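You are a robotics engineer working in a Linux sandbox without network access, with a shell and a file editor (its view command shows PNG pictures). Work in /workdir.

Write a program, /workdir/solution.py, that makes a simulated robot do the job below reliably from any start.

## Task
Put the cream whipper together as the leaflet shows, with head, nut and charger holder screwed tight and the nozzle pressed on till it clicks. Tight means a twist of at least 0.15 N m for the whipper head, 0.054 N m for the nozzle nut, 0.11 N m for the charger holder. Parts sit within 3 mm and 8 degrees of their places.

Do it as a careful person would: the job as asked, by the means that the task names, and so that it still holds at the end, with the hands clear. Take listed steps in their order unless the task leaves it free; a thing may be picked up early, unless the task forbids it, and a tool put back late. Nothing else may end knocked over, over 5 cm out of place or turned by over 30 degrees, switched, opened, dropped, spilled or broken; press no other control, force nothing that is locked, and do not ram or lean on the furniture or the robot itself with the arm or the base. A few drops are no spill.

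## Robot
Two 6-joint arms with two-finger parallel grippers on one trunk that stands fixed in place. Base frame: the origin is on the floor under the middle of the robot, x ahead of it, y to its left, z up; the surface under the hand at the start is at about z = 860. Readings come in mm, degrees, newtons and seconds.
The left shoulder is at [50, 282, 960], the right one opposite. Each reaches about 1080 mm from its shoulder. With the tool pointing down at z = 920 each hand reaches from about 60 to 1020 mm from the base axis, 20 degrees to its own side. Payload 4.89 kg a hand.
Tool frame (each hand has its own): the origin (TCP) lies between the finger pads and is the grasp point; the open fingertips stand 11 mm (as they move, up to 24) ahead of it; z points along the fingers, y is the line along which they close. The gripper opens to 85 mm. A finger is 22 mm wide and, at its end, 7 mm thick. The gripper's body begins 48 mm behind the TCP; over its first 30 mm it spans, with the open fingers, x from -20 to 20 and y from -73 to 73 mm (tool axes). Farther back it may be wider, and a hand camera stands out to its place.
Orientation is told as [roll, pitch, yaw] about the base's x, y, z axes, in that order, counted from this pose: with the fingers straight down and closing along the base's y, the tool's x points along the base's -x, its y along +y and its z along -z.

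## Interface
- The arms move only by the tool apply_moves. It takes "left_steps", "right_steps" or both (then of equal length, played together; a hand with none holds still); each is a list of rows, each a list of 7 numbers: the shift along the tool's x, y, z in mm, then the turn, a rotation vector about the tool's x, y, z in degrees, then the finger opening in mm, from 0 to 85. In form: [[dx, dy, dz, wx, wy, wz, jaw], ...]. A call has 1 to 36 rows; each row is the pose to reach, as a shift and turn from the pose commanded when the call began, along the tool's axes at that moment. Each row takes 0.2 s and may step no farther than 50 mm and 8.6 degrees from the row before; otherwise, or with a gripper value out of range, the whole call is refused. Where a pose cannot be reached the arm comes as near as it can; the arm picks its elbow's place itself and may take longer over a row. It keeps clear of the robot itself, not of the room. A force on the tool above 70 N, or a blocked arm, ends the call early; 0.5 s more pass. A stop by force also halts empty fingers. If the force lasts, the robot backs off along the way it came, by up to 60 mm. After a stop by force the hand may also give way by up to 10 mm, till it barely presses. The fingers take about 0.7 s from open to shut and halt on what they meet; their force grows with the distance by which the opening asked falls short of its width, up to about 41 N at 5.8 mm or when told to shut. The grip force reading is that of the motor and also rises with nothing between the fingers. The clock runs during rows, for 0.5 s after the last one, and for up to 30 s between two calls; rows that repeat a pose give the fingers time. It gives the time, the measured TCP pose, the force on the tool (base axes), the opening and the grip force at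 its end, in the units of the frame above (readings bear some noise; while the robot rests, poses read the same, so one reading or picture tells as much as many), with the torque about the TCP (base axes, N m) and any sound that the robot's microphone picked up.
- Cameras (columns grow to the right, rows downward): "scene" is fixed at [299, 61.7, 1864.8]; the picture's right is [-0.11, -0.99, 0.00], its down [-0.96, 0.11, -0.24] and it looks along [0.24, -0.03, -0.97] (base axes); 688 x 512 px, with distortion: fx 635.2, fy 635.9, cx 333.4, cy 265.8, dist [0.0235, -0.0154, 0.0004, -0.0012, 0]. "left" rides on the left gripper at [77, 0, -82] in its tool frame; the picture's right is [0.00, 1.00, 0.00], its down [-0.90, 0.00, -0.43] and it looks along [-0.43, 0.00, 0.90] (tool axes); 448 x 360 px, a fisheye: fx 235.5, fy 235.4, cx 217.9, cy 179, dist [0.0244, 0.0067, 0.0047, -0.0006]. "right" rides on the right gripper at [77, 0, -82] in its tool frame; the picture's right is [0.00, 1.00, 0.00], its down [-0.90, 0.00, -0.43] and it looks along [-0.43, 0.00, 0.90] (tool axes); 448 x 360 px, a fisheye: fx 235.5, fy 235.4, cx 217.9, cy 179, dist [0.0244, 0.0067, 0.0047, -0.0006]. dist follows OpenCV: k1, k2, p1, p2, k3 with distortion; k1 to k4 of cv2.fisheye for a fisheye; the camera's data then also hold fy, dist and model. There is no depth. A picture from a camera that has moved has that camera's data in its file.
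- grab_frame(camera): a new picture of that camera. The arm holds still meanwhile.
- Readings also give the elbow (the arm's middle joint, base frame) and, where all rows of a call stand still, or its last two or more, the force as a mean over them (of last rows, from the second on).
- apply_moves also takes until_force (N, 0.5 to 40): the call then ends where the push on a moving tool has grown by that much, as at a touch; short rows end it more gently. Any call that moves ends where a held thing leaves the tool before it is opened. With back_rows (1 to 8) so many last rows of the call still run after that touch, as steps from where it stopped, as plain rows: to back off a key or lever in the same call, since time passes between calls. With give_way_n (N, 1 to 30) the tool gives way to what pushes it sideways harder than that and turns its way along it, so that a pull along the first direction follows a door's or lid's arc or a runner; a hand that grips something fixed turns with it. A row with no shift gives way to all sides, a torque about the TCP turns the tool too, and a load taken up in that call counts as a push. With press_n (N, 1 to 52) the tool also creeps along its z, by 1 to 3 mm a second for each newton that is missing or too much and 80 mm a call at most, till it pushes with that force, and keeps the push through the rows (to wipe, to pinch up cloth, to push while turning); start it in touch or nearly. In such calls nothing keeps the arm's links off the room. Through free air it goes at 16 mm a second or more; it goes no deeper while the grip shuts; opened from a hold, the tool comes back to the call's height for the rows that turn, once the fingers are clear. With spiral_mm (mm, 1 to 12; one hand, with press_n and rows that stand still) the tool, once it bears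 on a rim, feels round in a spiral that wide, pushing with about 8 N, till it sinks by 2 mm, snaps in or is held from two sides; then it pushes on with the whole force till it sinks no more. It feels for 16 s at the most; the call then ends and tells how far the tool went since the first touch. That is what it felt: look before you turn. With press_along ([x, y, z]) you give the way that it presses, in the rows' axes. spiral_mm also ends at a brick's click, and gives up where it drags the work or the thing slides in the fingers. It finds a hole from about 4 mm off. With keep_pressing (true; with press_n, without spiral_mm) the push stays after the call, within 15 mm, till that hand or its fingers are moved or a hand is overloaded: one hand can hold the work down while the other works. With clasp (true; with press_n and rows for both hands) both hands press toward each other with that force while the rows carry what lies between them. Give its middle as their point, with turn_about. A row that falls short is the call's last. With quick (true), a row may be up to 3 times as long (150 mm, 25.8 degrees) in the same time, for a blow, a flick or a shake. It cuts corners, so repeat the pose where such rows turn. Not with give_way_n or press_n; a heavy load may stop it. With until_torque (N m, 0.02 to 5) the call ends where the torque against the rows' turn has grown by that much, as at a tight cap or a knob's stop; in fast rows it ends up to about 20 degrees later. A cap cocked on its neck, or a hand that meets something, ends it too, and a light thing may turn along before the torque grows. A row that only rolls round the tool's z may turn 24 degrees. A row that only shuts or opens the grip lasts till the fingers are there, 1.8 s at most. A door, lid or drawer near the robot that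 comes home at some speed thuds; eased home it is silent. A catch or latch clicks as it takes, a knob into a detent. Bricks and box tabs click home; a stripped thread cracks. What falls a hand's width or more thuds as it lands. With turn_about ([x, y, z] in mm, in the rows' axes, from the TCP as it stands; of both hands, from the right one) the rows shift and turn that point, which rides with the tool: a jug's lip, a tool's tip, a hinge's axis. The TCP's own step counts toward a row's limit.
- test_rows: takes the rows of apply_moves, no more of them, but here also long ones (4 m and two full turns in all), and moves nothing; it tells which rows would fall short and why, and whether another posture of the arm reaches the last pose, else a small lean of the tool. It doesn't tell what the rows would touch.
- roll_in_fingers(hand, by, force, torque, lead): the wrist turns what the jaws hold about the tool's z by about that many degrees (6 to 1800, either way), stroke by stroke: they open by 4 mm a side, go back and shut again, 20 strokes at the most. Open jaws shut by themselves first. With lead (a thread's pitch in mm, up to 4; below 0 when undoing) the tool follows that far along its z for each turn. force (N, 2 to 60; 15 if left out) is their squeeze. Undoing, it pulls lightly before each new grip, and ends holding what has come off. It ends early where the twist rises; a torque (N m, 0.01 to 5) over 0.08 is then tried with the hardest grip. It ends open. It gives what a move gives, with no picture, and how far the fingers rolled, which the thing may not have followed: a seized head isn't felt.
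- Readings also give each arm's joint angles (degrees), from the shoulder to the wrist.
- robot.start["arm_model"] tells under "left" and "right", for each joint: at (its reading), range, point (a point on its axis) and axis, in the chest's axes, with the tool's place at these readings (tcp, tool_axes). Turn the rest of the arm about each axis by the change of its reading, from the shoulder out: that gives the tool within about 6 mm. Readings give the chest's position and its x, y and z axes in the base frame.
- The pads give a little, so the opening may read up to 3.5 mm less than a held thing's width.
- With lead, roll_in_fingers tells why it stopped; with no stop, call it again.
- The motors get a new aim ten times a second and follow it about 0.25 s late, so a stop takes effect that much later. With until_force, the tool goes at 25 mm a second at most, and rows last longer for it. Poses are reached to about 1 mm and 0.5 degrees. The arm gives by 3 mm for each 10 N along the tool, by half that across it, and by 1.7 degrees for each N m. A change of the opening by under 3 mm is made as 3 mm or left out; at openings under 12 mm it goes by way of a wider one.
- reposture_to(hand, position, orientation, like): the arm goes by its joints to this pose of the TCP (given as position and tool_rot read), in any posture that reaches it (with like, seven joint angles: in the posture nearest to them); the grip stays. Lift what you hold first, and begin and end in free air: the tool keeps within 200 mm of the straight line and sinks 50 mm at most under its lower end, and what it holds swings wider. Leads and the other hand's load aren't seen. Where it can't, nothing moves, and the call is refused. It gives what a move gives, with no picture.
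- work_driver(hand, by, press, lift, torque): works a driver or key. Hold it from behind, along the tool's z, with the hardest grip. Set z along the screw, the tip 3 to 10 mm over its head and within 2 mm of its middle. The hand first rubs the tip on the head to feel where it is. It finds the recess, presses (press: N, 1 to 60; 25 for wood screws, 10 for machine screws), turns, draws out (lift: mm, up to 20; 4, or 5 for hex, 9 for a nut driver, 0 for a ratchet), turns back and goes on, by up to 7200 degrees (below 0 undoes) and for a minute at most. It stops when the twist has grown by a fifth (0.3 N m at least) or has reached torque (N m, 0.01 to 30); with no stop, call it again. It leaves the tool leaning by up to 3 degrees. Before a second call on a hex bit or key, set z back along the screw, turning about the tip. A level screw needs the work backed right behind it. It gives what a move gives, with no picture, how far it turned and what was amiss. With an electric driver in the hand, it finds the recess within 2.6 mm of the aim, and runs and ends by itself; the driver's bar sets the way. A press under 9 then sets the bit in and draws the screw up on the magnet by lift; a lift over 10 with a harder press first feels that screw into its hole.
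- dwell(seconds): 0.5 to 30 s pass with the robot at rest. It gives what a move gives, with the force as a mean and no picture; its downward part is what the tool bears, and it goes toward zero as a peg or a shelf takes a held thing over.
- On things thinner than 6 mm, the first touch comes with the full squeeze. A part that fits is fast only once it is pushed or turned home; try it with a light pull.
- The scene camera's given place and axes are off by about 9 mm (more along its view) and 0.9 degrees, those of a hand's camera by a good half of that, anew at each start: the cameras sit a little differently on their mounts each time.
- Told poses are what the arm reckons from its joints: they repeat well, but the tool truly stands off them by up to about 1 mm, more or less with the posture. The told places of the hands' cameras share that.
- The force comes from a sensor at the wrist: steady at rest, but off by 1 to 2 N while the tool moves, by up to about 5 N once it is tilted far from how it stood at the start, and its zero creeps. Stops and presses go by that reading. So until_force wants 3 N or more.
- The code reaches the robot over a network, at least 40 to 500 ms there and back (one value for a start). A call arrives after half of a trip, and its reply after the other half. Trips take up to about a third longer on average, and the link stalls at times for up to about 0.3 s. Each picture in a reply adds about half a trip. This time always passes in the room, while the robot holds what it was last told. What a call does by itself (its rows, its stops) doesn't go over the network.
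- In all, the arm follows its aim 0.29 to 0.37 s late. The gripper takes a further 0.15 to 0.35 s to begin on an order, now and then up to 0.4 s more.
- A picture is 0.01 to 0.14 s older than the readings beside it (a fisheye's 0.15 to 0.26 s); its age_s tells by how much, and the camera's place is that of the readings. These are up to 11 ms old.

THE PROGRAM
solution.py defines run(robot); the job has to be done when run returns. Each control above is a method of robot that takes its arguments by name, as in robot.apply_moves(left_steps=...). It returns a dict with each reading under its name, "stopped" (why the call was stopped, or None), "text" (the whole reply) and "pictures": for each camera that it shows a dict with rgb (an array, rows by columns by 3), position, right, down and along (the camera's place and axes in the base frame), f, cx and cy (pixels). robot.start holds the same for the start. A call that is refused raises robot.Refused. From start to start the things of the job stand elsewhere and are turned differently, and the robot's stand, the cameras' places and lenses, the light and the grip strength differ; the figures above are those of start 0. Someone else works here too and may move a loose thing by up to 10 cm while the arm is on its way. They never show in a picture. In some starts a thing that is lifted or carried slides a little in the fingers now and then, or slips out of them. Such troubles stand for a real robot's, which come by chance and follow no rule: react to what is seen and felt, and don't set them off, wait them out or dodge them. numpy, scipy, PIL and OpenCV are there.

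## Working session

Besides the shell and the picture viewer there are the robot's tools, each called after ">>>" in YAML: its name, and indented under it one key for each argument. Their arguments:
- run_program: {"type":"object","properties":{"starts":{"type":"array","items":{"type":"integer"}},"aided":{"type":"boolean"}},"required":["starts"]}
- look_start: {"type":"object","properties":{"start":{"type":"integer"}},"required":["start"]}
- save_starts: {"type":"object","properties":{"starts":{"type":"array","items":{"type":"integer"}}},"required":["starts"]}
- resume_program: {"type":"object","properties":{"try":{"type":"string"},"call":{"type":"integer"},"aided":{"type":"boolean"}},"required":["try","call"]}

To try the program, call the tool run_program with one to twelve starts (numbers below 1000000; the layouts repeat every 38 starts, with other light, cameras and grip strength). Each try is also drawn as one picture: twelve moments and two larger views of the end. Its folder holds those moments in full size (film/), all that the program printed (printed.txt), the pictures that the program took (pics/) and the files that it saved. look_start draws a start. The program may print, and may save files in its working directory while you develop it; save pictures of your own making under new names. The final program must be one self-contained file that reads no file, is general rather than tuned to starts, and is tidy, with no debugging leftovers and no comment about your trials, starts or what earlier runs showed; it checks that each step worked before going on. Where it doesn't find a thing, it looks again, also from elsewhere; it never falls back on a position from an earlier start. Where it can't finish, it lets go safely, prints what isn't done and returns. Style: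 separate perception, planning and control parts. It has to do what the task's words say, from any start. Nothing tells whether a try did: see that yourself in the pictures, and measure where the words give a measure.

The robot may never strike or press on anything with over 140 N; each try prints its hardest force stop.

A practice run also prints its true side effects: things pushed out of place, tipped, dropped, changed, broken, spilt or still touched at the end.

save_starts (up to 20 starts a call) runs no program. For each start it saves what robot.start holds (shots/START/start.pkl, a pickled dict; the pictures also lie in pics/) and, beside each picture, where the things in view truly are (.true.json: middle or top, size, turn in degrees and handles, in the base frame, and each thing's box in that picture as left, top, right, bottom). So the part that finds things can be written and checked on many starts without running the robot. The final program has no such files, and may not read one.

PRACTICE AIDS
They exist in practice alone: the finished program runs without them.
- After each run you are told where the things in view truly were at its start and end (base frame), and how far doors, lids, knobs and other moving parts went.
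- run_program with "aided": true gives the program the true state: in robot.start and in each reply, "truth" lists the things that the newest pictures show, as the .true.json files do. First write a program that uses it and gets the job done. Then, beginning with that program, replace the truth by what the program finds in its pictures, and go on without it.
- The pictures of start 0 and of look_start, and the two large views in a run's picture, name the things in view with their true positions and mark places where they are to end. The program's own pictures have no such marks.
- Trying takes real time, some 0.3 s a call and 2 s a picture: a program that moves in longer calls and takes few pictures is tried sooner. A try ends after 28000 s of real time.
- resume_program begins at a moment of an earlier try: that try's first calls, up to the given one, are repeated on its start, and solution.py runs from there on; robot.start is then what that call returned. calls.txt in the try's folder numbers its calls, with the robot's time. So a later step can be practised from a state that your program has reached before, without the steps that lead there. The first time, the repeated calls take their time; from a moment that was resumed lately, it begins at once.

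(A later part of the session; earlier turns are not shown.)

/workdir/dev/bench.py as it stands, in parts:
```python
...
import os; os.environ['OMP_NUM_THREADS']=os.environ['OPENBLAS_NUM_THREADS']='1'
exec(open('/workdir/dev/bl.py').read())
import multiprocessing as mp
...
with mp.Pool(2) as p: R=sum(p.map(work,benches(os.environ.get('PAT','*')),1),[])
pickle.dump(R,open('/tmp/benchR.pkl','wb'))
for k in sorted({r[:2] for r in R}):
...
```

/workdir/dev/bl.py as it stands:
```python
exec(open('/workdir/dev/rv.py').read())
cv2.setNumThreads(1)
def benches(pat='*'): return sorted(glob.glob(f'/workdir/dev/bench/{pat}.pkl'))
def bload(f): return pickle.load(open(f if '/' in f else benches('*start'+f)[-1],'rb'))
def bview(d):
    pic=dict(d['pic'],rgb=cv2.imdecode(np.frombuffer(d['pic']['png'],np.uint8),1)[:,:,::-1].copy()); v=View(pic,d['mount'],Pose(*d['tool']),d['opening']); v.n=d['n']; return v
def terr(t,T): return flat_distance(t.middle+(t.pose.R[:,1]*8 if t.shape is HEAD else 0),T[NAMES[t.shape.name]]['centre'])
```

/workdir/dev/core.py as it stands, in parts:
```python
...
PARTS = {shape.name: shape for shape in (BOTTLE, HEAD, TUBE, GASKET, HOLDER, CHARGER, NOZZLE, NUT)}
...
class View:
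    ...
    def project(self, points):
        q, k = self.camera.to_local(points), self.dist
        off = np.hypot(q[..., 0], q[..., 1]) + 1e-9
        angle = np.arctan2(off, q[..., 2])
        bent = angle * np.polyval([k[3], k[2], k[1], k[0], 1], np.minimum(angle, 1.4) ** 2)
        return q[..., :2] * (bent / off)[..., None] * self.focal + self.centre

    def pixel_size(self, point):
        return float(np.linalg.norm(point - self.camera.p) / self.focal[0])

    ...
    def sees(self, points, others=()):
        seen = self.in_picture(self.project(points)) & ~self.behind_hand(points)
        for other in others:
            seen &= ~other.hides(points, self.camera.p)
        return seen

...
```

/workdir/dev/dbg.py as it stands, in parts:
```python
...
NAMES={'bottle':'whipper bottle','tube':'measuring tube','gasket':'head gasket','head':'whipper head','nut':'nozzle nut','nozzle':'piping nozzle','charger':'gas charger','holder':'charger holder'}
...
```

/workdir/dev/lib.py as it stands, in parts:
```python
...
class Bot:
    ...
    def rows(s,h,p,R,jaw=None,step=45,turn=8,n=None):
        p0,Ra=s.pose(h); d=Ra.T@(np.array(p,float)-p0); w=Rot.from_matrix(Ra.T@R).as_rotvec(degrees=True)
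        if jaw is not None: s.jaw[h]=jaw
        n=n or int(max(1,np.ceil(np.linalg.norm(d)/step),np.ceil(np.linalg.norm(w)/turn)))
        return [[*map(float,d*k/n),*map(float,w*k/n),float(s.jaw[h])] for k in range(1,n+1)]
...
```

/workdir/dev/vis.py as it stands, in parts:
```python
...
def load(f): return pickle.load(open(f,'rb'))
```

```bash
cd /workdir && cat src/g_job.py
```

```text
class Cell:
    """Both arms at the table: gets them about and keeps the scene up to date by looking."""

    STATIONS = (330, 200, 65)

    def __init__(self, robot):
        self.link = Link(robot)
        self.arms = [Arm(self.link, "left"), Arm(self.link, "right")]
        self.scene, self.steadying = None, None

    def park(self, arm):
        place = parking(arm)
        if np.linalg.norm(arm.aim.p - place.p) > 20:
            arm.move(*([place] if self.scene is None else route(arm, self.scene, place)))

    def go(self, arm, goal):
        for other in self.arms:
            if other is not arm and self.steadying is None:
                self.park(other)
        arm.move(*route(arm, self.scene, goal), stride=45 if arm.load is None else 28)

    def other(self, arm):
        return self.arms[arm is self.arms[0]]

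    def carry(self, arm, goal):
        """Brings a held part low across the board, then up and over the whipper."""
        for pose in (plan_ascent(arm, self.scene, goal), goal):
            if pose is not None:
                self.go(arm, pose)

    def preshape(self, arm, opening):
        """Sets the empty jaws, higher up if they would meet something here."""
        if abs(arm.opening - opening) > 2:
            pose = headroom(arm, self.scene, opening)
            if pose.p[2] > arm.aim.p[2]:
                arm.move(pose)
            arm.set_jaw(opening)

    def steady(self, plan):
        """Holds the bottle from the side."""
        arm = plan.arm
        self.preshape(arm, 85)
        self.go(arm, plan.release)
        self.steadying, self.scene.steadying_arm = plan, [arm_skin(arm, plan.grasp, 2 * BOTTLE.radius)]
        if arm.feel(plan.release, plan.grasp.p - plan.release.p, force=8, pace=5):
            raise Setback("the fingers met something on the way to the bottle")
        if abs(arm.set_jaw(0) - 2 * BOTTLE.radius) > 4:
            raise Setback("the jaws did not close on the bottle")

    def release_bottle(self):
        plan = self.steadying
        if plan is not None:
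            with contextlib.suppress(Setback):
                self.park(self.other(plan.arm))
            self.steadying, self.scene.steadying_arm = None, []
            plan.arm.set_jaw(85)
            plan.arm.move(plan.release, stride=15)

    def views_from(self, arm, poses):
        views = []
        for pose in poses:
            self.go(arm, pose)
            views.append(arm.view())
        return views

    def find_table(self):
        """Finds the board from where the hands are, else from other places high above the table."""
        for x, y in [(None, None), (480, 260), (380, 300), (600, 220)]:
            if x is not None:
                for arm in self.arms:
                    arm.move(tool_pose([x, arm.side * y, 1210]))
            board = find_board([arm.view() for arm in self.arms])
            if board is not None:
                self.scene = Scene(board)
                return
        raise Impasse("the board with the gasket on its post is not to be seen")

    def sweep(self, arm, across=-25):
        """Views of the arm's own half of the board."""
        board, height = self.scene.board, self.scene.top + 65 - BOARD_TOP
        poses = [tool_pose(board.to_world([across, arm.side * y, height]), board.yaw) for y in self.STATIONS]
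        return self.views_from(arm, [pose for pose in poses if arm.reaches(pose)])

    def set_up(self):
        """Finds the bottle, learns how both cameras sit from it, and finds the parts."""
        scene = self.scene
        for across in (-25, 15, -60):
            views = {arm: self.sweep(arm, across) for arm in self.arms}
            score, bottle = best_of(find_bottle(views[arm], scene) for arm in self.arms)
            if score > SEEN and all(self.learn_mount(arm, bottle, views[arm]) for arm in self.arms[::-1]):
                break
        else:
            raise Impasse("the bottle is not to be seen")
        every_view = [view for arm in self.arms for view in views[arm]]
        self.update(every_view)
        for arm in self.arms:
            arm.mount = adjust_mount(views[arm], arm.mount, scene)
        scene.fixtures = find_fixtures(every_view, scene)

    def learn_mount(self, arm, bottle, views):
        """Calibrates a camera over the bottle and adds the views taken for it; False if no bottle is there."""
        bottle = self.scene.parts.get("bottle", bottle)
        above = bottle.pose.p + Z * (BOTTLE.height + 40)
        angles = arm.kinematics.solve(tool_pose(above))
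        if angles is None:
            return False
        close = self.views_from(arm, [tool_pose(above, yaw - arm.side * angles[5]) for yaw in (-120, 0, 120)])
        mount, bottle, share = calibrate(close, bottle)
        if share < 0.55:
            self.scene.parts.pop("bottle", None)
            return False
        arm.mount, self.scene.parts["bottle"] = mount, bottle
        views += close
        for view in views:
            view.set_mount(mount)
        return True

    def update(self, views):
        """Brings the scene in line with views of the whole board; returns how well each loose part shows."""
        scene, scores = self.scene, {}
        score, landmark = find_whipper(views, scene)
        if score > SEEN:
            scene.move_whipper(landmark)
        known = scene.fixtures + [scene.parts[name] for name in scene.fitted]
        for name, shape in PARTS.items():
            if name not in scene.fitted:
                scores[name], thing = search(views, attitudes(shape), scene, known)
                scene.parts.pop(name, None)
                if scores[name] > SEEN:
                    scene.parts[name] = thing
                    known.append(thing)
        return scores

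    def survey(self, across):
        return self.update([view for arm in self.arms for view in self.sweep(arm, across)])

    def look_at_part(self, arm, name):
        """Measures a loose part close up."""
        scene, thing = self.scene, self.scene.parts[name]
        views = self.views_from(arm, viewpoints(arm, scene, thing, 2 if thing.standing else 3))
        score, seen = best_of(recognise(views, guesses, thing.middle, scene.floors(thing.middle), scene.others(name))
                              for guesses in attitudes(thing.shape))
        if score < SEEN:
            raise Lost(f"the {name} is no longer where it was")
        scene.parts[name] = seen

    def look_at_whipper(self, arm):
        """Measures the whipper close up; returns the views."""
        scene = self.scene
        for _ in range(3):
            before = scene.landmark
            views = self.views_from(arm, viewpoints(arm, scene, before, 2))
            score, seen = find_whipper(views, scene)
            if score < SEEN:
                break
            scene.move_whipper(seen)
            if flat_distance(seen.pose.p, before.pose.p) < 12:
                return views
        raise Lost("the whipper is no longer where it was")

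    def whipper_has_moved(self, arm, view):
        """Whether one view past the held part shows the whipper off its place."""
        landmark, covers = self.scene.landmark, self.scene.on_landmark + [arm.load.carried_by(arm.pose)]
        if view.sees(landmark.face, covers).mean() < 0.4:
            return False
        score, seen = track([view], landmark, covers, 5)
        return score < SEEN or flat_distance(seen.pose.p, landmark.pose.p) > 2.5


class Job:
    """Fits the parts one by one, checks each, and tries again where a step goes wrong."""

    TRIES = 12
    MOST_SLIDE = 7.0

    def __init__(self, cell):
        self.cell, self.scene, self.arm = cell, cell.scene, cell.arms[0]
        self.on_seat, self.way_back = False, None

    def bring_in(self):
        """Takes parts that lie at the board's very edge further in, before a jolt rolls them off."""
        for name in at_the_edge(self.scene):
            try:
                self.handle(name)
            except Setback as setback:
                print(f"{name}: {setback}")
            self.free_hands()

    def fit(self, name, on_seat=False):
        self.on_seat, lost = on_seat, False
        for attempt in range(self.TRIES):
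            try:
                if lost or not (self.on_seat or name in self.scene.parts):
                    doubtful = self.cell.survey((-60, -25, 15)[attempt % 3]).get(name, 0) < CLEARLY_SEEN
                    self.on_seat = self.on_seat or (doubtful and attempt % 2 == 1)
                if not self.on_seat and name in self.scene.parts:
                    if attempt:
                        self.check_part_beneath()
                    self.fetch(name)
                    self.insert(name)
                    self.secure(name)
                elif name == "gasket" and (lost or on_seat):
                    self.square_up()
                self.finish(name)
                return
            except Setback as setback:
                print(f"{name}: {setback}")
                lost = isinstance(setback, Lost) or (attempt > 1 and not self.on_seat)
                self.free_hands()
        raise Impasse(f"the {name} could not be fitted")

    def check_part_beneath(self):
        """Sees to it that the part fitted last, if it only lies in its seat, has not been knocked out of it."""
        if self.scene.fitted[-1] in LAID_IN:
            self.fit(self.scene.fitted[-1], on_seat=True)
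            self.on_seat = False

    def fetch(self, name):
        if not any(self.handle(name) for _ in range(5)):
            raise Setback(f"the {name} does not come to stand")

    def handle(self, name):
        """Takes a loose part; True if it is now held ready for its seat, False if it was set down again."""
        cell, plan = self.cell, plan_handling(self.cell.arms, self.scene, name)
        arm = self.arm = plan.arm
        cell.preshape(arm, 70)
        if plan.release is None:
            cell.look_at_whipper(arm)
        cell.look_at_part(arm, name)
        plan = plan_handling([arm], self.scene, name)
        try:
            self.hover(name, plan.grasp)
            self.check_still_there(name)
            self.take(name, plan.grasp)
        except Blocked:
            arm.missed_grasps = arm.missed_grasps[-2:] + [plan.grasp]
            raise
        self.way_back, arm.missed_grasps = plan.grasp, []
        self.withdraw(20)
        if plan.release is not None:
            self.set_down(plan.release)
        return plan.release is None

    def hover(self, name, grasp):
        """Brings the open fingers to just above a part."""
        thing = self.scene.parts[name]
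        opening, top = grip_on(thing.seen_from(grasp)).opening, thing.top
        self.cell.preshape(self.arm, opening)
        self.cell.go(self.arm, grasp.shifted(way_up(grasp) * (top + 14 - grasp.to_world(Z * fingertip(opening))[2])))

    def check_still_there(self, name):
        views, thing, others = [self.arm.view()], self.scene.parts[name], self.scene.others(name)
        score, seen = track(views, thing, others, 6)
        if score < FAINTLY_SEEN:
            raise Lost(f"the {name} is not under the fingers")
        if np.linalg.norm(seen.middle - thing.middle) > 3.5 and score > polish(views, thing, others)[0] + 0.12:
            self.scene.parts[name] = seen
            raise Setback(f"the {name} has shifted")

    def descend(self, grasp):
        arm, up = self.arm, way_up(grasp)
        drop = up * ((arm.aim.p - grasp.p) @ up)
        if arm.feel(grasp.shifted(drop), -drop, force=6, pace=4) or np.linalg.norm(arm.pose.p - grasp.p) > 4:
            arm.aim = arm.pose
            raise Blocked("the fingers did not get all the way down")

    def take(self, name, grasp):
        """Closes the jaws on a part from just above; returns the torque sensor's zero."""
        arm, grip, zero = self.arm, grip_on(self.scene.parts[name].seen_from(grasp)), self.arm.twist
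        self.descend(grasp)
        zero = (zero + arm.twist) / 2
        if abs(arm.set_jaw(0) - grip.width) > grip.slack:
            raise Setback(f"the jaws did not close on the {name} as they should")
        load = self.scene.remove(name).seen_from(arm.pose)
        between_pads = load.pose.to_world(Z * load.pose.to_local(Z * 16)[2])
        arm.load = load.shifted(-Y * (between_pads[1] + grip.off_centre))
        return zero

    def let_go(self, opening=None):
        """Opens the jaws and enters the part in the scene where it was held."""
        arm, load = self.arm, self.arm.load
        self.scene.parts[load.shape.name], arm.load, self.way_back = load.carried_by(arm.pose), None, None
        arm.ease()
        arm.set_jaw(opening or grip_on(load).opening)

    def withdraw(self, height):
        arm = self.arm
        arm.follow([arm.aim.shifted(way_up(arm.aim) * height * share) for share in (0.1, 0.3, 0.6, 1)])

    def set_down(self, release):
        arm, name = self.arm, self.arm.load.shape.name
        self.cell.go(arm, release.shifted(Z * 20))
        arm.feel(release.shifted(Z * 12), -Z * 40)
        self.let_go()
        self.withdraw(self.scene.parts[name].top - BOARD_TOP + 15)

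    def insert(self, name):
        """Carries the held part to its seat and lowers it until it bears."""
        cell, arm, seat = self.cell, self.arm, SEATS[name]
        seated = plan_insertion(arm, self.scene)
        cell.carry(arm, seated.shifted(Z * (seat.entry + CARRY_GAP)))
        self.on_seat, view, as_taken = True, arm.view(), arm.load
        if name == "gasket":
            arm.load = find_held_ring(view, arm.load)
        moved = cell.whipper_has_moved(arm, view)
        if moved:
            cell.look_at_whipper(arm)
        if moved or arm.load is not as_taken:
            seated = plan_insertion(arm, self.scene)
            cell.go(arm, seated.shifted(Z * (seat.entry + CARRY_GAP)))
        if name == "gasket":
            arm.feel(seated.shifted(Z * (seat.entry + 8)), -Z * 8)
        else:
            self.find_hole(name, seated.shifted(Z * seat.touch))
        self.way_back = None

    def land(self, bearing_pose, rise):
        """Lowers the held part from that far above a pose; returns how much higher it came to bear."""
        arm, start = self.arm, bearing_pose.shifted(Z * rise)
        if arm.aim.p[2] < start.p[2]:
            arm.follow([arm.aim.at_height(start.p[2]), start])
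        if not arm.feel(start, -Z * (rise + 5)) or arm.pose.p[2] < bearing_pose.p[2] - 3:
            raise Setback(f"the {arm.load.shape.name} did not meet its seat")
        return arm.pose.p[2] - bearing_pose.p[2]

    def find_hole(self, name, bearing_pose):
        """Sets the held part on its seat.

        Where it lands too high it is on a rim or has slid in the fingers: landings close by tell which.
        """
        seat = SEATS[name]
        step = min(0.6 * (seat.rim - seat.touch), self.MOST_SLIDE)
        places = [bearing_pose] + [bearing_pose.shifted(radius * heading(angle))
                                   for radius, count in ((1.2, 6), (2.4, 9)) for angle in range(0, 360, 360 // count)]
        heights = []
        for place in places:
            heights.append(self.land(place, heights[-1] + 5.5 if heights else seat.entry - seat.touch + 9))
            if min(heights) < np.clip(max(heights) - step, step, self.MOST_SLIDE):
                break
        if min(heights) > self.MOST_SLIDE:
            raise Setback(f"the {name} does not go onto its seat")
        if min(heights) < heights[-1]:
            low = [place.p for place, height in zip(places, heights) if height < min(heights) + step / 2]
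            if self.land(Pose(np.mean(low, axis=0), bearing_pose.R), heights[-1] + 3) > min(heights) + step:
                raise Setback(f"the {name} does not go onto its seat")

    def secure(self, name):
        """Sends the held part home from where it bears on its seat, and lets it go."""
        if name in THREADS:
            self.run_down(name)
        else:
            if name == "nozzle":
                self.push_till_click((28, 36, 43))
            self.let_go(16 if name == "gasket" else None)
        self.withdraw(30)
        if name == "gasket":
            self.square_up()

    def run_down(self, name):
        """Screws the held part down, stroke by stroke, till it is snug.

        A thread beside the bottle's axis would swing the bottle about, so that is held once the thread has taken.
        """
        thread, home = THREADS[name], self.scene.home(name).pose.p
        gap = min(self.arm.load.carried_by(self.arm.pose).pose.p[2] - home[2], SEATS[name].touch)
        for count in itertools.count():
            arm, stroke = self.arm, self.arm.stroke(self.arm.angles)
            snug = arm.press(arm.rolled(stroke - 2, 12), self.push if count else thread.press, until_torque=thread.snug)
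            gap -= thread.pitch * (stroke - arm.stroke(arm.angles)) / 360
            self.let_go()
            self.scene.seat(name, max(gap, 0))
            self.withdraw(thread.lift)
            if snug or gap < -2:
                return
            if count or SEATS[name].base == "bottle":
                grasp = plan_regrip(arm, self.scene, name).grasp
                arm.roll_toward(grasp)
                self.take(name, grasp)
            else:
                self.withdraw(30)
                self.take_with_help(name, FULL_STROKE)

    @property
    def push(self):
        """The push on a part that is screwed; unless the bottle is held, that has to keep it from turning."""
        return 14 if self.cell.steadying is None else 5

    def take_with_help(self, name, stroke):
        """Grips a part on the whipper, with the other hand on the bottle if there is room; returns the twist's zero."""
        cell = self.cell
        plan = None if cell.steadying else plan_steadying(cell.arms, self.scene, name)
        if plan is not None:
            self.arm = cell.other(plan.arm)
            cell.steady(plan)
            cell.preshape(self.arm, 70)
            cell.look_at_whipper(self.arm)
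        grasp = plan_regrip(self.arm, self.scene, name, stroke).grasp
        self.hover(name, grasp)
        return self.take(name, grasp)

    def push_till_click(self, forces):
        for force in forces:
            self.arm.press([self.arm.aim] * 6, force)
            if "snap" in self.cell.link.readings["text"]:
                return

    def square_up(self):
        """Centres the gasket and the tube on the bottle's neck by two pinches across each other."""
        arm, width = self.arm, 2 * MOUTH.radius
        neck = self.scene.parts["bottle"].pose.p + Z * (BOTTLE.height - 6)
        first, second = plan_fingering(arm, self.scene, "gasket", neck, width, (0, -90))
        self.cell.preshape(arm, 70)
        self.cell.go(arm, first.shifted(Z * 28))
        self.descend(first)
        for pose in (first, second):
            arm.roll_toward(pose)
            arm.set_jaw(width - 3)
            arm.set_jaw(width + 14)
        self.withdraw(30)

    def touch_top(self, name):
        """Feels with shut fingertips how much too high a part sits on its seat; None if it isn't there."""
        arm, top = self.arm, self.scene.home(name).pose.p + Z * PARTS[name].height
        (pose,), rise = plan_fingering(arm, self.scene, name, top, 0), SEATS[name].entry + 5
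        self.cell.preshape(arm, 0)
        self.cell.go(arm, pose.shifted(Z * rise))
        return arm.pose.p[2] - pose.p[2] if arm.feel(pose.shifted(Z * rise), -Z * (rise + 5)) else None

    def inspect(self, name):
        """The part as it sits on the whipper, or None if it isn't there."""
        scene = self.scene
        scene.seat(name)
        self.cell.preshape(self.arm, 70)
        try:
            views = self.cell.look_at_whipper(self.arm)
        except Lost:
            if scene.landmark.shape.name == name:
                return None
            raise
        if name == "nut":
            high = self.touch_top(name)
            self.withdraw(20)
            return None if high is None else scene.parts[name].shifted(Z * high)
        return find_newest(views, scene)

    def finish(self, name):
        """Checks that a part sits as it should, and makes it tight if it is screwed."""
        self.on_seat = True
        scene, seen = self.scene, self.inspect(name)
        if seen is None:
            self.on_seat = False
            scene.remove(name)
            raise Lost(f"the {name} is not on the whipper")
        if np.linalg.norm(seen.middle - scene.home(name).middle) > 2.6 or seen.pose.axis[2] < np.cos(np.radians(6)):
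            scene.parts[name] = seen
            self.mend(name)
            raise Setback(f"the {name} did not sit right")
        if name in THREADS and not self.tighten(name):
            self.mend(name)
            raise Setback(f"the {name} did not come tight")

    def mend(self, name):
        """Works on a part that sits too high, askew or loose."""
        if name == "gasket":
            self.square_up()
        elif name == "nozzle":
            if self.touch_top(name) is not None:
                self.push_till_click((40, 52))
                self.arm.ease()
        elif name in THREADS:
            self.take_with_help(name, LAST_STROKE)
            back = self.arm.rolled(self.arm.stroke(self.arm.angles) - 330, 12)
            self.arm.press(back, self.push, until_torque=THREADS[name].tight)
            self.secure(name)
        else:
            grasp = plan_regrip(self.arm, self.scene, name, LAST_STROKE).grasp
            self.hover(name, grasp)
            self.take(name, grasp)
            self.withdraw(SEATS[name].entry + 10)
            self.insert(name)
            self.secure(name)

    def tighten(self, name):
        """Twists a snug part on in small steps; True if it came tight."""
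        thread, zero, twists = THREADS[name], self.take_with_help(name, LAST_STROKE), [0.0]
        while twists[-1] < thread.tight and len(twists) < LAST_STROKE / 2:
            self.arm.press(self.arm.rolled(2, 2), self.push)
            twists.append(self.arm.twist - zero)
        self.let_go()
        self.scene.seat(name)
        self.free_hands()
        return twists[-1] >= thread.tight or sorted(twists)[-4] >= thread.enough

    def free_hands(self):
        """Puts back what the hand holds, or leaves it on its seat, and draws the hands away."""
        arm = self.arm
        if arm.load is not None and self.way_back is not None:
            self.on_seat = False
            with contextlib.suppress(Setback):
                self.withdraw(SEATS[arm.load.shape.name].entry + 10)
                self.set_down(self.way_back)
        with contextlib.suppress(Setback):
            if arm.load is not None:
                arm.feel(arm.aim, Z * (TABLE_TOP - arm.load.carried_by(arm.aim).bottom), pace=2)
                self.let_go()
            elif arm.jaw < arm.opening - 2:
                arm.set_jaw(arm.opening + 12)
            self.withdraw(45)
            self.cell.release_bottle()


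def run(robot):
    cell, to_do = Cell(robot), list(SEATS)
    try:
        cell.find_table()
        cell.set_up()
        job = Job(cell)
        job.bring_in()
        while to_do:
            job.fit(to_do[0])
            to_do.pop(0)
        print("The whipper is put together.")
    except (Setback, Impasse) as reason:
        print(f"Stopped: {reason}. Not fitted: {', '.join(to_do)}.")
    for arm in cell.arms:
        with contextlib.suppress(Setback):
            cell.park(arm)
```

```bash
cd /workdir && cat src/b_view.py; cat dev/rv.py | head -60; sed -n 1,200p src/a_shapes.py | grep -n -i -E "nut|nozzle|holder|charger" 
```

```text
# ======================================================================================
# Perception
# ======================================================================================

def fingertip(opening):
    """How far the fingertips stand ahead of the TCP at this opening."""
    return 24.0 - 57.15 + np.sqrt(57.15 ** 2 - (opening / 2 - 6.0) ** 2)


def finger_boxes(opening):
    """Lowest and highest corners, in the tool's frame, of boxes round the pads and their links."""
    half, tip = opening / 2, fingertip(opening)
    pad = [(-11.5, half - 0.5, tip - 42), (11.5, half + 8, tip + 0.5)]
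    link = [(-20, min(half, 12), -60), (20, half + 30, tip - 37)]
    return np.sort(np.array([pad, link, np.multiply(pad, [1, -1, 1]), np.multiply(link, [1, -1, 1])]), axis=1)


class View:
    """One picture with its camera model; mount corrects the told place of the camera."""

    def __init__(self, picture, mount, tool, opening):
        self.rgb, self.tool, self.fingers = picture["rgb"], tool, finger_boxes(opening)
        u, _, v = np.linalg.svd(np.column_stack([picture["right"], picture["down"], picture["along"]]))
        self.told = Pose(picture["position"], u @ v)
        self.focal = np.array([picture["f"], picture["fy"]])
        self.centre = np.array([picture["cx"], picture["cy"]])
        self.dist = np.array(picture["dist"], float)
        self.size = np.array(self.rgb.shape[1::-1])
        self.set_mount(mount)
        red, green, blue = cv2.split(cv2.GaussianBlur(self.rgb.astype(np.float32), (0, 0), 0.6))
        self.tones = cv2.merge([(red + green + blue) / 3, 1.3 * (red - blue), 1.3 * (red - 2 * green + blue) / 2])
        self.edge_field, self.colours = edge_field(self.tones), colour_maps(self.rgb)

    def set_mount(self, mount):
        self.camera = self.told @ Pose(mount[:3], turn(mount[3:]))

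    def project(self, points):
        q, k = self.camera.to_local(points), self.dist
        off = np.hypot(q[..., 0], q[..., 1]) + 1e-9
        angle = np.arctan2(off, q[..., 2])
        bent = angle * np.polyval([k[3], k[2], k[1], k[0], 1], np.minimum(angle, 1.4) ** 2)
        return q[..., :2] * (bent / off)[..., None] * self.focal + self.centre

    def pixel_size(self, point):
        return float(np.linalg.norm(point - self.camera.p) / self.focal[0])

    def in_picture(self, pixels):
        return np.all((pixels > 4) & (pixels < self.size - 5), axis=-1)

    def behind_hand(self, points):
        """Which points the camera's own gripper hides."""
        eye = self.tool.to_local(self.camera.p)
        way = self.tool.to_local(points) - eye + 1e-9
        ends = (self.fingers - eye)[:, :, None] / way
        enter, leave = ends.min(axis=1).max(axis=2), ends.max(axis=1).min(axis=2)
        return ((enter < leave) & (enter < 1) & (leave > 0)).any(axis=0)

    def sees(self, points, others=()):
        seen = self.in_picture(self.project(points)) & ~self.behind_hand(points)
        for other in others:
            seen &= ~other.hides(points, self.camera.p)
        return seen

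    def free_pixels(self, others):
        """1 where neither the gripper nor one of the other things covers the picture."""
        free = np.ones(self.rgb.shape[:2], np.float32)
        corners = [self.tool.to_world(np.stack(np.meshgrid(*box.T), axis=-1).reshape(-1, 3)) for box in self.fingers]
        for points in corners + [other.skin for other in others]:
            cv2.fillConvexPoly(free, cv2.convexHull(np.round(self.project(points)).astype(np.int32)), 0)
        return cv2.erode(free, np.ones((5, 5), np.uint8))

    def outline(self, thing, others=(), gap=2.5):
        """Visible edge points of a thing: base frame, pixels, and normals in the picture."""
        pose = thing.pose
        points, tangents = thing.shape.edges(pose.to_local(self.camera.p), gap * self.pixel_size(thing.middle))
        points, tangents = pose.to_world(points), tangents @ pose.R.T
        seen = self.sees(points, others)
        points, pixels = points[seen], self.project(points[seen])
        way = unit(self.project(points + 0.1 * tangents[seen]) - pixels)
        return points, pixels, way[:, ::-1] * [-1, 1]

    def nearest_edges(self, pixels, normals, span):
        """Distance along each normal to the best edge within the span, and its strength (0 to 1)."""
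        offsets = np.arange(-span - 0.75, span + 0.76, 0.25)
        line = pixels[:, None] + normals[:, None] * offsets[None, :, None]
        sideways = (normals[:, ::-1] * [-1, 1])[:, None]
        tones = sum(cv2.remap(self.tones, (line + k * sideways).astype(np.float32), None, cv2.INTER_CUBIC,
                              borderMode=cv2.BORDER_REPLICATE) for k in (-1, 0, 1)) / 3
        slope = np.linalg.norm(tones[:, 4:] - tones[:, :-4], axis=2)
        left, middle, right, offsets = slope[:, :-2], slope[:, 1:-1], slope[:, 2:], offsets[3:-3]
        merit = np.minimum(middle, 25) * np.exp(-0.7 * (offsets / span) ** 2) * (middle >= left) * (middle > right)
        best = np.arange(len(pixels)), merit.argmax(axis=1)
        fine = (left[best] - right[best]) / np.minimum(left[best] - 2 * middle[best] + right[best], -1e-6) / 8
        strength = np.clip((middle[best] - 2.5) / 12, 0, 1) * (merit[best] > 0)
        return (offsets[best[1]] + np.clip(fine, -0.2, 0.2)), strength


def slide(direction, doubt):
    """A freedom of a fit: a shift along a direction, with the doubt about its first guess."""
    return np.concatenate([direction, np.zeros(3)]), doubt


def swing(axis, doubt):
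    return np.concatenate([np.zeros(3), axis]), doubt


MOUNT_DOUBT = np.array([5.0, 5.0, 7.0, 0.5, 0.5, 0.5])


def refine(views, things, freedoms, others=(), spans=(4, 3, 2, 1.5, 1.5), mount=None):
    """Draws the things' outlines onto the edges in the views; given a mount, fits that as well.

    Returns the things, the share of each outline that lies on edges, and the mount.
    """
    twists = np.array([twist for twist, _ in freedoms])
    count, doubts = len(twists), np.tile([doubt for _, doubt in freedoms], len(things)).astype(float)
    values, shared = np.zeros(len(doubts)), []
    if mount is not None:
        shared = list(len(values) + np.arange(6))
        doubts, values = np.concatenate([doubts, MOUNT_DOUBT]), np.concatenate([values, mount])
    stiffness = np.diag(1.0 / doubts ** 2)

    def placed(i, x):
        move = x[i * count:(i + 1) * count] @ twists
        return Thing(things[i].shape, things[i].pose.turned(move[3:], things[i].middle).shifted(move[:3]))

    def aim(view, x):
        if shared:
            view.set_mount(x[shared])

    for span in spans:
        normal_matrix, gradient, tally = stiffness.copy(), -stiffness @ values, np.zeros((2, len(things)))
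        for i, view in itertools.product(range(len(things)), views):
            aim(view, values)
            thing, free = placed(i, values), list(range(i * count, (i + 1) * count)) + shared
            points, pixels, normals = view.outline(thing, [o for o in others if o.shape is not thing.shape])
            if len(points) < 6:
                continue
            offsets, strength = view.nearest_edges(pixels, normals, span)
            tally[:, i] += np.sum(strength * np.exp(-0.5 * (offsets / 0.7) ** 2)), len(points)
            weights, local, columns = strength / (1 + (offsets / (0.3 * span)) ** 2), thing.pose.to_local(points), []
            for nudge in 0.01 * np.eye(len(values))[free]:
                aim(view, values + nudge)
                moved = view.project(placed(i, values + nudge).pose.to_world(local))
                columns.append(((moved - pixels) * normals).sum(axis=1) / 0.01)
            jacobian = np.column_stack(columns)
            normal_matrix[np.ix_(free, free)] += jacobian.T @ (jacobian * weights[:, None])
            gradient[free] += jacobian.T @ (weights * offsets)
        values = values + np.linalg.solve(normal_matrix, gradient)
    for view in views:
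        aim(view, values)
    return [placed(i, values) for i in range(len(things))], tally[0] / (tally[1] + 1), values[shared]

exec(open('/workdir/dev/off.py').read())
def runviews(run):
    V=pickle.load(open(f'/workdir/runs/{run}/views.pkl','rb')); return {d['n']:d for d in V}
def getview(run,d):
    f=glob.glob(f"/workdir/runs/{run}/pics/*_{d['arm']}.png"); V=[x['n'] for x in runviews(run).values()]
    fs=sorted(x for x in glob.glob(f"/workdir/runs/{run}/pics/*.png") if not x.split('/')[-1].startswith('000'))
    p=fs[V.index(d['n'])]; assert d['arm'] in p
    pic=json.load(open(p[:-4]+'.json')); pic['rgb']=cv2.imread(p)[:,:,::-1].copy()
    v=View(pic,d['mount'],Pose(*d['tool']),d['opening']); v.n=d['n']; return v
def getscene(d):
    s=Scene(Pose(*d['board'])); s.parts={k:Thing(PARTS[k],Pose(*p)) for k,p in d['parts'].items()}; s.fitted=list(d['fitted']); return s
def getload(d): return d['load'] and Thing(PARTS[d['load'][0]],Pose(*d['load'][1:]))
class FakeRobot:
    def __init__(s,n): s.start=pickle.load(open(f'/workdir/shots/{n%38}/start.pkl','rb'))
def getarms(n=0):
    l=Link(FakeRobot(n)); return [Arm(l,'left'),Arm(l,'right')]
def ps(p): return p and f"{np.round(p.p,1)} yaw{bearing(-p.R[:,0]):.0f} ax{np.round(p.axis,2)}"
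def truescene(n,rng=None):
    T=starttruth(n); rng=rng or np.random.default_rng(n); s=Scene(find_board(startviews(n)))
    for k,N in NAMES.items():
        if N not in T: continue
        t=T[N]; p=np.array([*t['centre'][:2],872. if t['centre'][2]-PARTS[k].height/2>866 or k in('nut','nozzle','holder') else 860])
        if k in('nut','nozzle','holder'): s.parts[k]=lying(PARTS[k],p,rng.uniform(0,360))
        elif k=='head': s.parts[k]=Thing(HEAD,upright(p-8*heading(t['yaw']+90),t['yaw']))
        else: s.parts[k]=Thing(PARTS[k],upright(p+Z*18*(k=='gasket')))
    return s
1:"""Puts the cream whipper together: tube, gasket, head, nut, nozzle, charger, holder.
```

```bash
cd /workdir && sed -n 150,460p src/a_shapes.py
```

```text
        rings = [corner + side * share for corner, side in zip(self.corners, self.sides)
                 for share in np.arange(0, 1, gap / (np.linalg.norm(side) + 1e-6))]
        return self.place.to_world([r * heading(angle) + Z * z for r, z in rings
                                    for angle in np.linspace(0, 360, int(2 * np.pi * r / gap) + 2)[1:]])

    def blocks(self, points, eye):
        """Which of the points this solid hides from the eye (all in its own frame)."""
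        middle = Z * self.top / 2
        reach = np.hypot(self.radius, self.top / 2)
        way = unit(eye - points)
        nearest = ((middle - points) * way).sum(axis=1)
        miss = np.linalg.norm(points + way * nearest[:, None] - middle, axis=1)
        near = (miss < reach) & (nearest > -reach) & (nearest < np.linalg.norm(eye - points, axis=1))
        hidden = np.zeros(len(points), bool)
        if near.any():
            steps = np.maximum(nearest[near] - reach, 0.7)[:, None] + reach * 2 * np.linspace(0, 1, 48) ** 1.6
            q = points[near, None] + way[near, None] * steps[..., None]
            row = np.clip(q[..., 2] / self.CELL + 1.5, 0, self.solid.shape[0] - 1).astype(int)
            col = np.minimum(np.hypot(q[..., 0], q[..., 1]) / self.CELL + 0.5, self.solid.shape[1] - 1)
            hidden[near] = self.solid[row, col.astype(int)].any(axis=1)
        return hidden

    def edges(self, eye, gap):
        """Points and tangents of the contour and of the lined rims, as seen from the eye."""
        points, tangents = [], []
        off, toward = np.hypot(eye[0], eye[1]) + 1e-6, np.arctan2(eye[1], eye[0])
        for i, (r, z) in enumerate(self.corners):
            if r <= 0:
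                continue
            count = max(10, int(2 * np.pi * r / gap))
            a = toward + (np.arange(count) + 0.5) * 2 * np.pi / count
            sight = np.column_stack([off * np.cos(a - toward) - r, np.full(count, eye[2] - z)])
            before, after = sight @ self.normals[i - 1] > 0, sight @ self.normals[i] > 0
            a = a[(before | after) if self.lined[i] else (before != after)]
            points.append(np.column_stack([r * np.cos(a), r * np.sin(a), np.full(len(a), z)]))
            tangents.append(np.column_stack([-np.sin(a), np.cos(a), 0 * a]))
            dr, dz = self.sides[i]
            cosine = (r + dr / dz * (eye[2] - z)) / off if dz > 0.9 else 1.0
            if abs(cosine) < 1:
                count = max(1, int(round(np.hypot(dr, dz) / gap)))
                share = (np.arange(count)[:, None] + 0.5) / count
                for a in toward + np.arccos(cosine) * np.array([1, -1]):
                    out = np.array([np.cos(a), np.sin(a), 0.0])
                    points.append(out * r + Z * z + share * (out * dr + Z * dz))
                    tangents.append(np.tile(unit(out * dr + Z * dz), (count, 1)))
        return np.vstack(points), np.vstack(tangents)


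def zone(inner, outer, low, high):
    """Points spread through a ring-shaped space."""
    k = np.arange(40) + 0.5
    r = np.sqrt(inner ** 2 + (outer ** 2 - inner ** 2) * k / 40)
    return np.column_stack([r * np.cos(2.4 * k), r * np.sin(2.4 * k), low + (high - low) * (0.755 * k % 1)])


class Shape:
    """A part: lathes in one frame, with its foot at the origin and z up as it is fitted.

    Its colour shows on its face while it stands, else on its flank; recline is the slope of its axis when it lies.
    """

    def __init__(self, name, colour, face, lathes, lines=(), flank=None, recline=0.0):
        self.name, self.colour, self.lathes, self.lines, self.recline = name, colour, lathes, lines, recline
        self.face, self.flank = zone(*face), zone(*flank or face)
        self.radius, self.height = lathes[0].radius, lathes[0].top
        self.skin = np.vstack([lathe.skin() for lathe in lathes])

    def hides(self, points, eye):
        hidden = np.zeros(len(points), bool)
        for lathe in self.lathes:
            hidden |= lathe.blocks(lathe.place.to_local(points), lathe.place.to_local(eye))
        return hidden

    def edges(self, eye, gap):
        found = [(lathe.place, *lathe.edges(lathe.place.to_local(eye), gap)) for lathe in self.lathes]
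        for start, end in self.lines:
            steps = np.arange(2 * gap, np.linalg.norm(end - start), 4 * gap)
            found.append((along(start, end - start), np.outer(steps, Z), np.tile(Z, (len(steps), 1))))
        points = np.vstack([place.to_world(p) for place, p, _ in found])
        tangents = np.vstack([t @ place.R.T for place, _, t in found])
        seen = ~self.hides(points, eye)
        return points[seen], tangents[seen]


def rod(start, end, radius):
    span = np.subtract(end, start)
    length = np.linalg.norm(span)
    return Lathe([(0, 0), (radius, 0), (radius, length), (0, length)], along(start, span))


LINE = True
HEAD_DECK = 30.0
INLET = np.array([14.0, 0.0, HEAD_DECK])
STEM = np.array([-16.0, 0.0, HEAD_DECK])
LEVER = [(0, 14.2, 29.2), (0, 20.2, 39.5), (0, 33.4, 38.7), (0, 42.4, 13.4)]

BOTTLE = Shape("bottle", "black", (0, 14, 135, 135), [Lathe(
    [(0, 0), (31, 0), (31, 107), (21, 120), (21.9, 122), (21.9, 135, LINE), (15.8, 135, LINE), (15.8, 3), (0, 3)])])
MOUTH = Shape("mouth", "black", (0, 14, 0, 0), [Lathe([(15.8, 0), (21.9, 0), (21.9, 0.2), (15.8, 0.2)])])
TUBE = Shape("tube", "white", (15, 20, 44, 44), [Lathe(
    [(11.3, 0, LINE), (14.2, 0), (14.2, 42.3), (21.6, 42.3), (21.6, 43.5, LINE), (14.2, 43.5), (14.2, 52, LINE),
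     (11.3, 52, LINE)])], flank=(0, 11, 4, 40), recline=9.9)
GASKET = Shape("gasket", "red", (17.5, 20.5, 3, 3), [Lathe([(15.9, 0), (21.8, 0), (21.8, 3.9), (15.9, 3.9)])])
HEAD = Shape("head", "steel", (0, 26, HEAD_DECK, HEAD_DECK), [
    Lathe([(24, 0), (28.8, 0), (28.8, 28.6), (27.9, 30.2, LINE), (0, 30.2), (0, 22), (24, 22)]),
    Lathe([(5.9, 0), (10.4, 0), (10.4, 10.4, LINE), (5.9, 10.4, LINE)], Pose(INLET)),
    Lathe([(0, 0), (3.3, 0), (3.3, 12.4), (0, 12.4)], Pose(STEM)),
    *[rod(a, b, 3.1) for a, b in zip(LEVER, LEVER[1:])]], flank=(0, 24, 0, 14))
NUT = Shape("nut", "steel", (0, 6, 2, 15), [Lathe(
    [(4.2, 0, LINE), (9.3, 0, LINE), (9.3, 15.5, LINE), (4.3, 15.5), (4.3, 24.5, LINE), (0, 24.5), (0, 13),
     (4.2, 13)])])
NOZZLE = Shape("nozzle", "white", (0, 6, 2, 29), [Lathe(
    [(4.8, 0, LINE), (8, 0), (8, 11.2, LINE), (8.6, 13.2), (8.6, 24), (7.2, 29.4), (3.8, 37.5), (0, 37.5), (0, 12),
     (4.8, 12)])])
CHARGER = Shape("charger", "gold", (0, 7, 20, 58), [Lathe(
    [(0, 0), (3.9, 0), (3.9, 11), (8.7, 20.5), (8.7, 55.5), (7.5, 60.7), (4.4, 63.8), (0, 65.3)])])
HOLDER = Shape("holder", "black", (0, 12, 3, 71), [Lathe(
    [(10.6, 0, LINE), (14.1, 0, LINE), (14.1, 28), (14.7, 29), (14.7, 66.6, LINE), (10, 73.8, LINE), (0, 73.8),
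     (0, 70), (10.6, 70)])])

PARTS = {shape.name: shape for shape in (BOTTLE, HEAD, TUBE, GASKET, HOLDER, CHARGER, NOZZLE, NUT)}
ROLLING = ("nut", "nozzle", "holder", "charger", "tube", "head")
FLAT_TOPPED = ("tube", "head")

# Where a part belongs: its foot in the frame of another part; and how far above that it first
# bears on the other, lands when it misses the hole, and begins to overlap with anything.
Seat = namedtuple("Seat", "base foot touch rim entry")
SEATS = {"tube": Seat("bottle", Z * 93, 0, 42, 42),
         "gasket": Seat("bottle", Z * 136.6, 0, 8.5, 9),
         "head": Seat("bottle", Z * 125, 7.5, 15.5, 20),
         "nut": Seat("head", STEM, 8, 11, 12.4),
         "nozzle": Seat("head", STEM + Z * 16, 7.3, 9, 9),
         "charger": Seat("head", INLET, 0, 10.4, 10.4),
         "holder": Seat("head", INLET, 5.7, 10.4, 65.3)}
LAID_IN = ("tube", "gasket", "charger")
COVERED_BY = {"head": ("tube", "gasket"), "nozzle": ("nut",), "holder": ("charger",)}

# How a standing part is taken: the fingertips' height over its foot, the width in the jaws,
# their opening before and after, how far that width may be off, and how far off its axis they close.
Grip = namedtuple("Grip", "height width opening slack off_centre", defaults=[2.5, 0])
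GRIPS = {"tube": Grip(44.6, 28.3, 52),
         "gasket": Grip(0.7, 9.4, 20, 4.8, 16.8),
         "head": Grip(8, 58, 72),
         "nut": Grip(5.5, 18.3, 29, 1.5),
         "nozzle": Grip(10, 16.3, 29),
         "charger": Grip(34, 17.7, 29),
         "holder": Grip(55, 28, 40)}

# How a part is screwed: pitch; the push while it runs down; the twist that tells it is snug,
# the twist aimed at and the least that will do; the fingertips' least height over its seat;
# and the lift that clears its neighbours when the hand turns back.
Thread = namedtuple("Thread", "pitch press snug tight enough lowest lift")
THREADS = {"head": Thread(3, 12, 0.11, 0.33, 0.22, 8, 42),
           "nut": Thread(1, 5, 0.07, 0.115, 0.08, 11.5, 6),
           "holder": Thread(2, 10, 0.11, 0.19, 0.145, 57, 3)}

TABLE_TOP, BOARD_TOP = 860.0, 872.0
BOARD_HALF = np.array([135.0, 440.0])
BOARD_CORNERS = np.array([[1, 1, 0], [-1, 1, 0], [-1, -1, 0], [1, -1, 0]]) * [*BOARD_HALF, 0]
POST_AT, RING_AT = np.array([-50.0, 220.0, 0.0]), np.array([42.0, -125.0, 0.0])
POST = Shape("post", "wood", (0, 18, 18, 18), [Lathe([(0, 0), (19, 0), (19, 18), (0, 18)])])
RING = Shape("ring", "wood", (5, 14, 11, 11), [Lathe([(4.3, 0), (15.3, 0), (15.3, 10.6, LINE), (4.3, 10.6, LINE)])])
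BOARD = Shape("board", "wood", (0, 100, 0, 0), [Lathe(RING.lathes[0].outline, Pose(RING_AT))],
              list(zip(BOARD_CORNERS, np.roll(BOARD_CORNERS, 1, axis=0))))


class Thing:
    """A part and where it is."""

    def __init__(self, shape, pose):
        self.shape, self.pose = shape, pose

    @property
    def middle(self):
        return self.pose.p + self.pose.axis * self.shape.height / 2

    @property
    def standing(self):
        return self.pose.axis[2] > 0.9

    @property
    def upside_down(self):
        return self.pose.axis[2] < -0.9

    @property
    def face(self):
        return self.pose.to_world(self.shape.face if self.standing else self.shape.flank)

    @property
    def has_heading(self):
        return self.shape.name == "head" or not (self.standing or self.upside_down)

    def hides(self, points, eye):
        return self.shape.hides(self.pose.to_local(points), self.pose.to_local(eye))

    def shifted(self, step):
        return Thing(self.shape, self.pose.shifted(step))

    def spun(self, angle):
        return Thing(self.shape, self.pose.spun(angle))

    def seen_from(self, frame):
        return Thing(self.shape, frame.inverse() @ self.pose)

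    def carried_by(self, frame):
        return Thing(self.shape, frame @ self.pose)

    @property
    def skin(self):
        return self.pose.to_world(self.shape.skin)

    @property
    def top(self):
        return self.skin[:, 2].max()

    @property
    def bottom(self):
        rise = self.pose.axis[2]
        return self.pose.p[2] + (self.shape.lathes[0].corners @ [-np.sqrt(max(0, 1 - rise ** 2)), rise]).min()


def grip_on(load):
    """How a part, given in the tool's frame, lies in the jaws: across them, or from end to end."""
    name, length = load.shape.name, load.shape.height
    return Grip(0, length, min(85, length + 14)) if name in ROLLING and abs(load.pose.axis[1]) > 0.9 else GRIPS[name]


def joined(base, parts):
    """One shape for a thing and the parts that sit on it."""
    shape = copy.copy(base.shape)
    shape.lathes = shape.lathes + [Lathe(lathe.outline, part.seen_from(base.pose).pose @ lathe.place)
                                   for part in parts for lathe in part.shape.lathes]
    return shape


def lying(shape, p, azimuth):
    """A part on its side on the floor point p, with its top toward the azimuth."""
    axis = unit(heading(azimuth) + Z * np.tan(np.radians(shape.recline)))
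    thing = Thing(shape, along(-axis * shape.height / 2, axis))
    return thing.shifted(p - Z * thing.bottom)


def backdrop():
    """Points, in the board's frame, on the leaflet and on a fence before the other things on the table."""
    span, rise = np.arange(-500, 501, 12.0), np.arange(0, 265, 12.0)
    leaflet = [(138 + 0.7 * z, y, z) for y in span if abs(y) < 225 for z in rise]
    behind = [(150 + max(0, k - 84), y, min(k, 84)) for y in span if abs(y) > 210 for k in rise]
    beside = [(x, side * (480 + max(0, k - 84)), min(k, 84)) for x in span if abs(x) < 170 for k in rise[:14]
              for side in (1, -1)]
    return np.array(leaflet + behind + beside)


class Scene:
    """What is known of the table: the board, where each part is, and which parts are fitted."""

    def __init__(self, board):
        self.board, self.parts, self.fitted = board, {}, ["bottle"]
        trunk = [(155, y, z) for y in range(-480, 481, 20) for z in range(860, 1001, 20)]
        self.surroundings = np.vstack([board.to_world(backdrop()), trunk])
        self.fixtures = [Thing(POST, board @ Pose(POST_AT)), Thing(RING, board @ Pose(RING_AT))]
        self.steadying_arm = []

    @property
    def landmark(self):
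        """The part by which the whipper is best located at this stage."""
        return next(self.parts[name] for name in ("head", "gasket", "tube", "bottle") if name in self.fitted)

    @property
    def on_landmark(self):
        return [self.parts[name] for name in self.fitted[self.fitted.index(self.landmark.shape.name) + 1:]]

    @property
    def top(self):
        return max([BOARD_TOP + BOTTLE.height] + [thing.top for thing in self.parts.values()])

    def others(self, *names):
        return [thing for thing in [*self.parts.values(), *self.fixtures] if thing.shape.name not in names]

    def obstacles(self, *names):
        return np.vstack([self.surroundings, *self.steadying_arm, *(thing.skin for thing in self.others(*names))])

    def leeway(self, p):
        """How far inside the board's edge a point is."""
        return (BOARD_HALF - np.abs(self.board.to_local(p)[:2])).min()

    def floors(self, p):
        """The heights at which a thing near this point may rest."""
        return [BOARD_TOP] * int(self.leeway(p) > -12) + [TABLE_TOP] * int(self.leeway(p) < 4)

    def home(self, name):
        """A part as it stands when it is fitted."""
        return Thing(PARTS[name], self.parts[SEATS[name].base].pose @ Pose(SEATS[name].foot))

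    def seat(self, name, gap=0.0):
        """Enters a part as being on the whipper, upright, that far above its seat."""
        home = self.home(name)
        self.parts[name] = Thing(home.shape, upright(home.pose.p + Z * gap, self.parts.get(name, home).pose.yaw))
        if name not in self.fitted:
            self.fitted.append(name)

    def remove(self, name):
        if name in self.fitted:
            self.fitted.remove(name)
        return self.parts.pop(name)

    def move_whipper(self, landmark):
        """Takes all fitted parts along to where the landmark is now seen."""
        old = self.landmark.pose
        motion = upright([*landmark.pose.p[:2], old.p[2]], landmark.pose.yaw) @ old.inverse()
        for name in self.fitted:
            self.parts[name] = self.parts[name].carried_by(motion)
```

```bash
cd /workdir && cat > /tmp/v1.py <<'EOF'
exec(open('/workdir/dev/bl.py').read())
for f in sys.argv[1:]: exec(open(f).read())
R=pickle.load(open('/tmp/benchR.pkl','rb'))
r=sorted([x for x in R if x[0]=='s'],key=lambda x:x[3]-x[4])
print([(x[1],x[2],round(x[3],2),round(x[4],2)) for x in r[:24]])
seen=set(); rows=[]
for x in r:
    tag,n=x[2].split(':'); n=int(n)
    if (tag,x[1]) in seen: continue
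    seen.add((tag,x[1]))
    B=bload(tag); 
    ns=next((ns for ns in B['surveys'] if ns[-1]==n),None)
    if ns is None: continue
    T=B['V'][n]['truth']; c=np.array(T[NAMES[x[1]]]['centre'])
    vs=[bview(B['V'][k]) for k in ns[:6]]
    vs=sorted([v for v in vs if v.sees(c[None])[0]],key=lambda v:v.pixel_size(c))[:3]
    row=[]
    for v in vs:
        p=v.project(c); 
        a=cv2.getRectSubPix(v.rgb,(60,60),tuple(map(float,p)))
        m=cv2.getRectSubPix((v.colours[PARTS[x[1]].colour]*255).astype(np.uint8),(60,60),tuple(map(float,p)))
        row+=[a,cv2.merge([m]*3)]
    while len(row)<6: row.append(np.zeros((60,60,3),np.uint8))
    im=cv2.resize(np.hstack(row),None,fx=2,fy=2,interpolation=cv2.INTER_CUBIC); cv2.putText(im,f'{x[1]} {x[2]}',(2,12),0,.4,(255,0,0))
    rows.append(im)
    if len(rows)==12: break
cv2.imwrite('/tmp/m.png',np.hstack([np.vstack(rows[:6]),np.vstack(rows[6:])])[:,:,::-1])
EOF
python3 /tmp/v1.py
```

```text
[('nozzle', '78:268', 0, np.float32(0.43)), ('nut', '127:166', 0, np.float32(0.41)), ('nut', '127:388', 0, np.float32(0.41)), ('nut', '127:371', 0, np.float32(0.4)), ('nut', '127:252', 0, np.float32(0.38)), ('nut', '127:413', 0, np.float32(0.36)), ('nut', '127:346', 0, np.float32(0.31)), ('nut', '127:437', 0, np.float32(0.31)), ('nozzle', '39:263', np.float32(0.27), np.float32(0.33)), ('nut', '127:212', np.float32(0.29), np.float32(0.34)), ('nut', '127:227', np.float32(0.4), np.float32(0.43)), ('nut', '127:300', np.float32(0.41), np.float32(0.4)), ('nut', '127:276', np.float32(0.34), np.float32(0.31)), ('nut', '127:188', np.float32(0.33), np.float32(0.28)), ('nozzle', '124:29', np.float32(0.66), np.float32(0.53)), ('nozzle', '78:111', np.float32(0.47), np.float32(0.31)), ('nut', '127:29', np.float32(0.45), np.float32(0.27)), ('nut', '78:268',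 np.float32(0.54), np.float32(0.36)), ('nozzle', '152:29', np.float32(0.79), np.float32(0.6)), ('nozzle', '129:29', np.float32(0.59), np.float32(0.4)), ('nozzle', '128:29', np.float32(0.77), np.float32(0.57)), ('nozzle', '88:147', np.float32(0.79), np.float32(0.59)), ('nut', '117:29', np.float32(0.54), np.float32(0.34)), ('nozzle', '119:54', np.float32(0.73), np.float32(0.53))]
```

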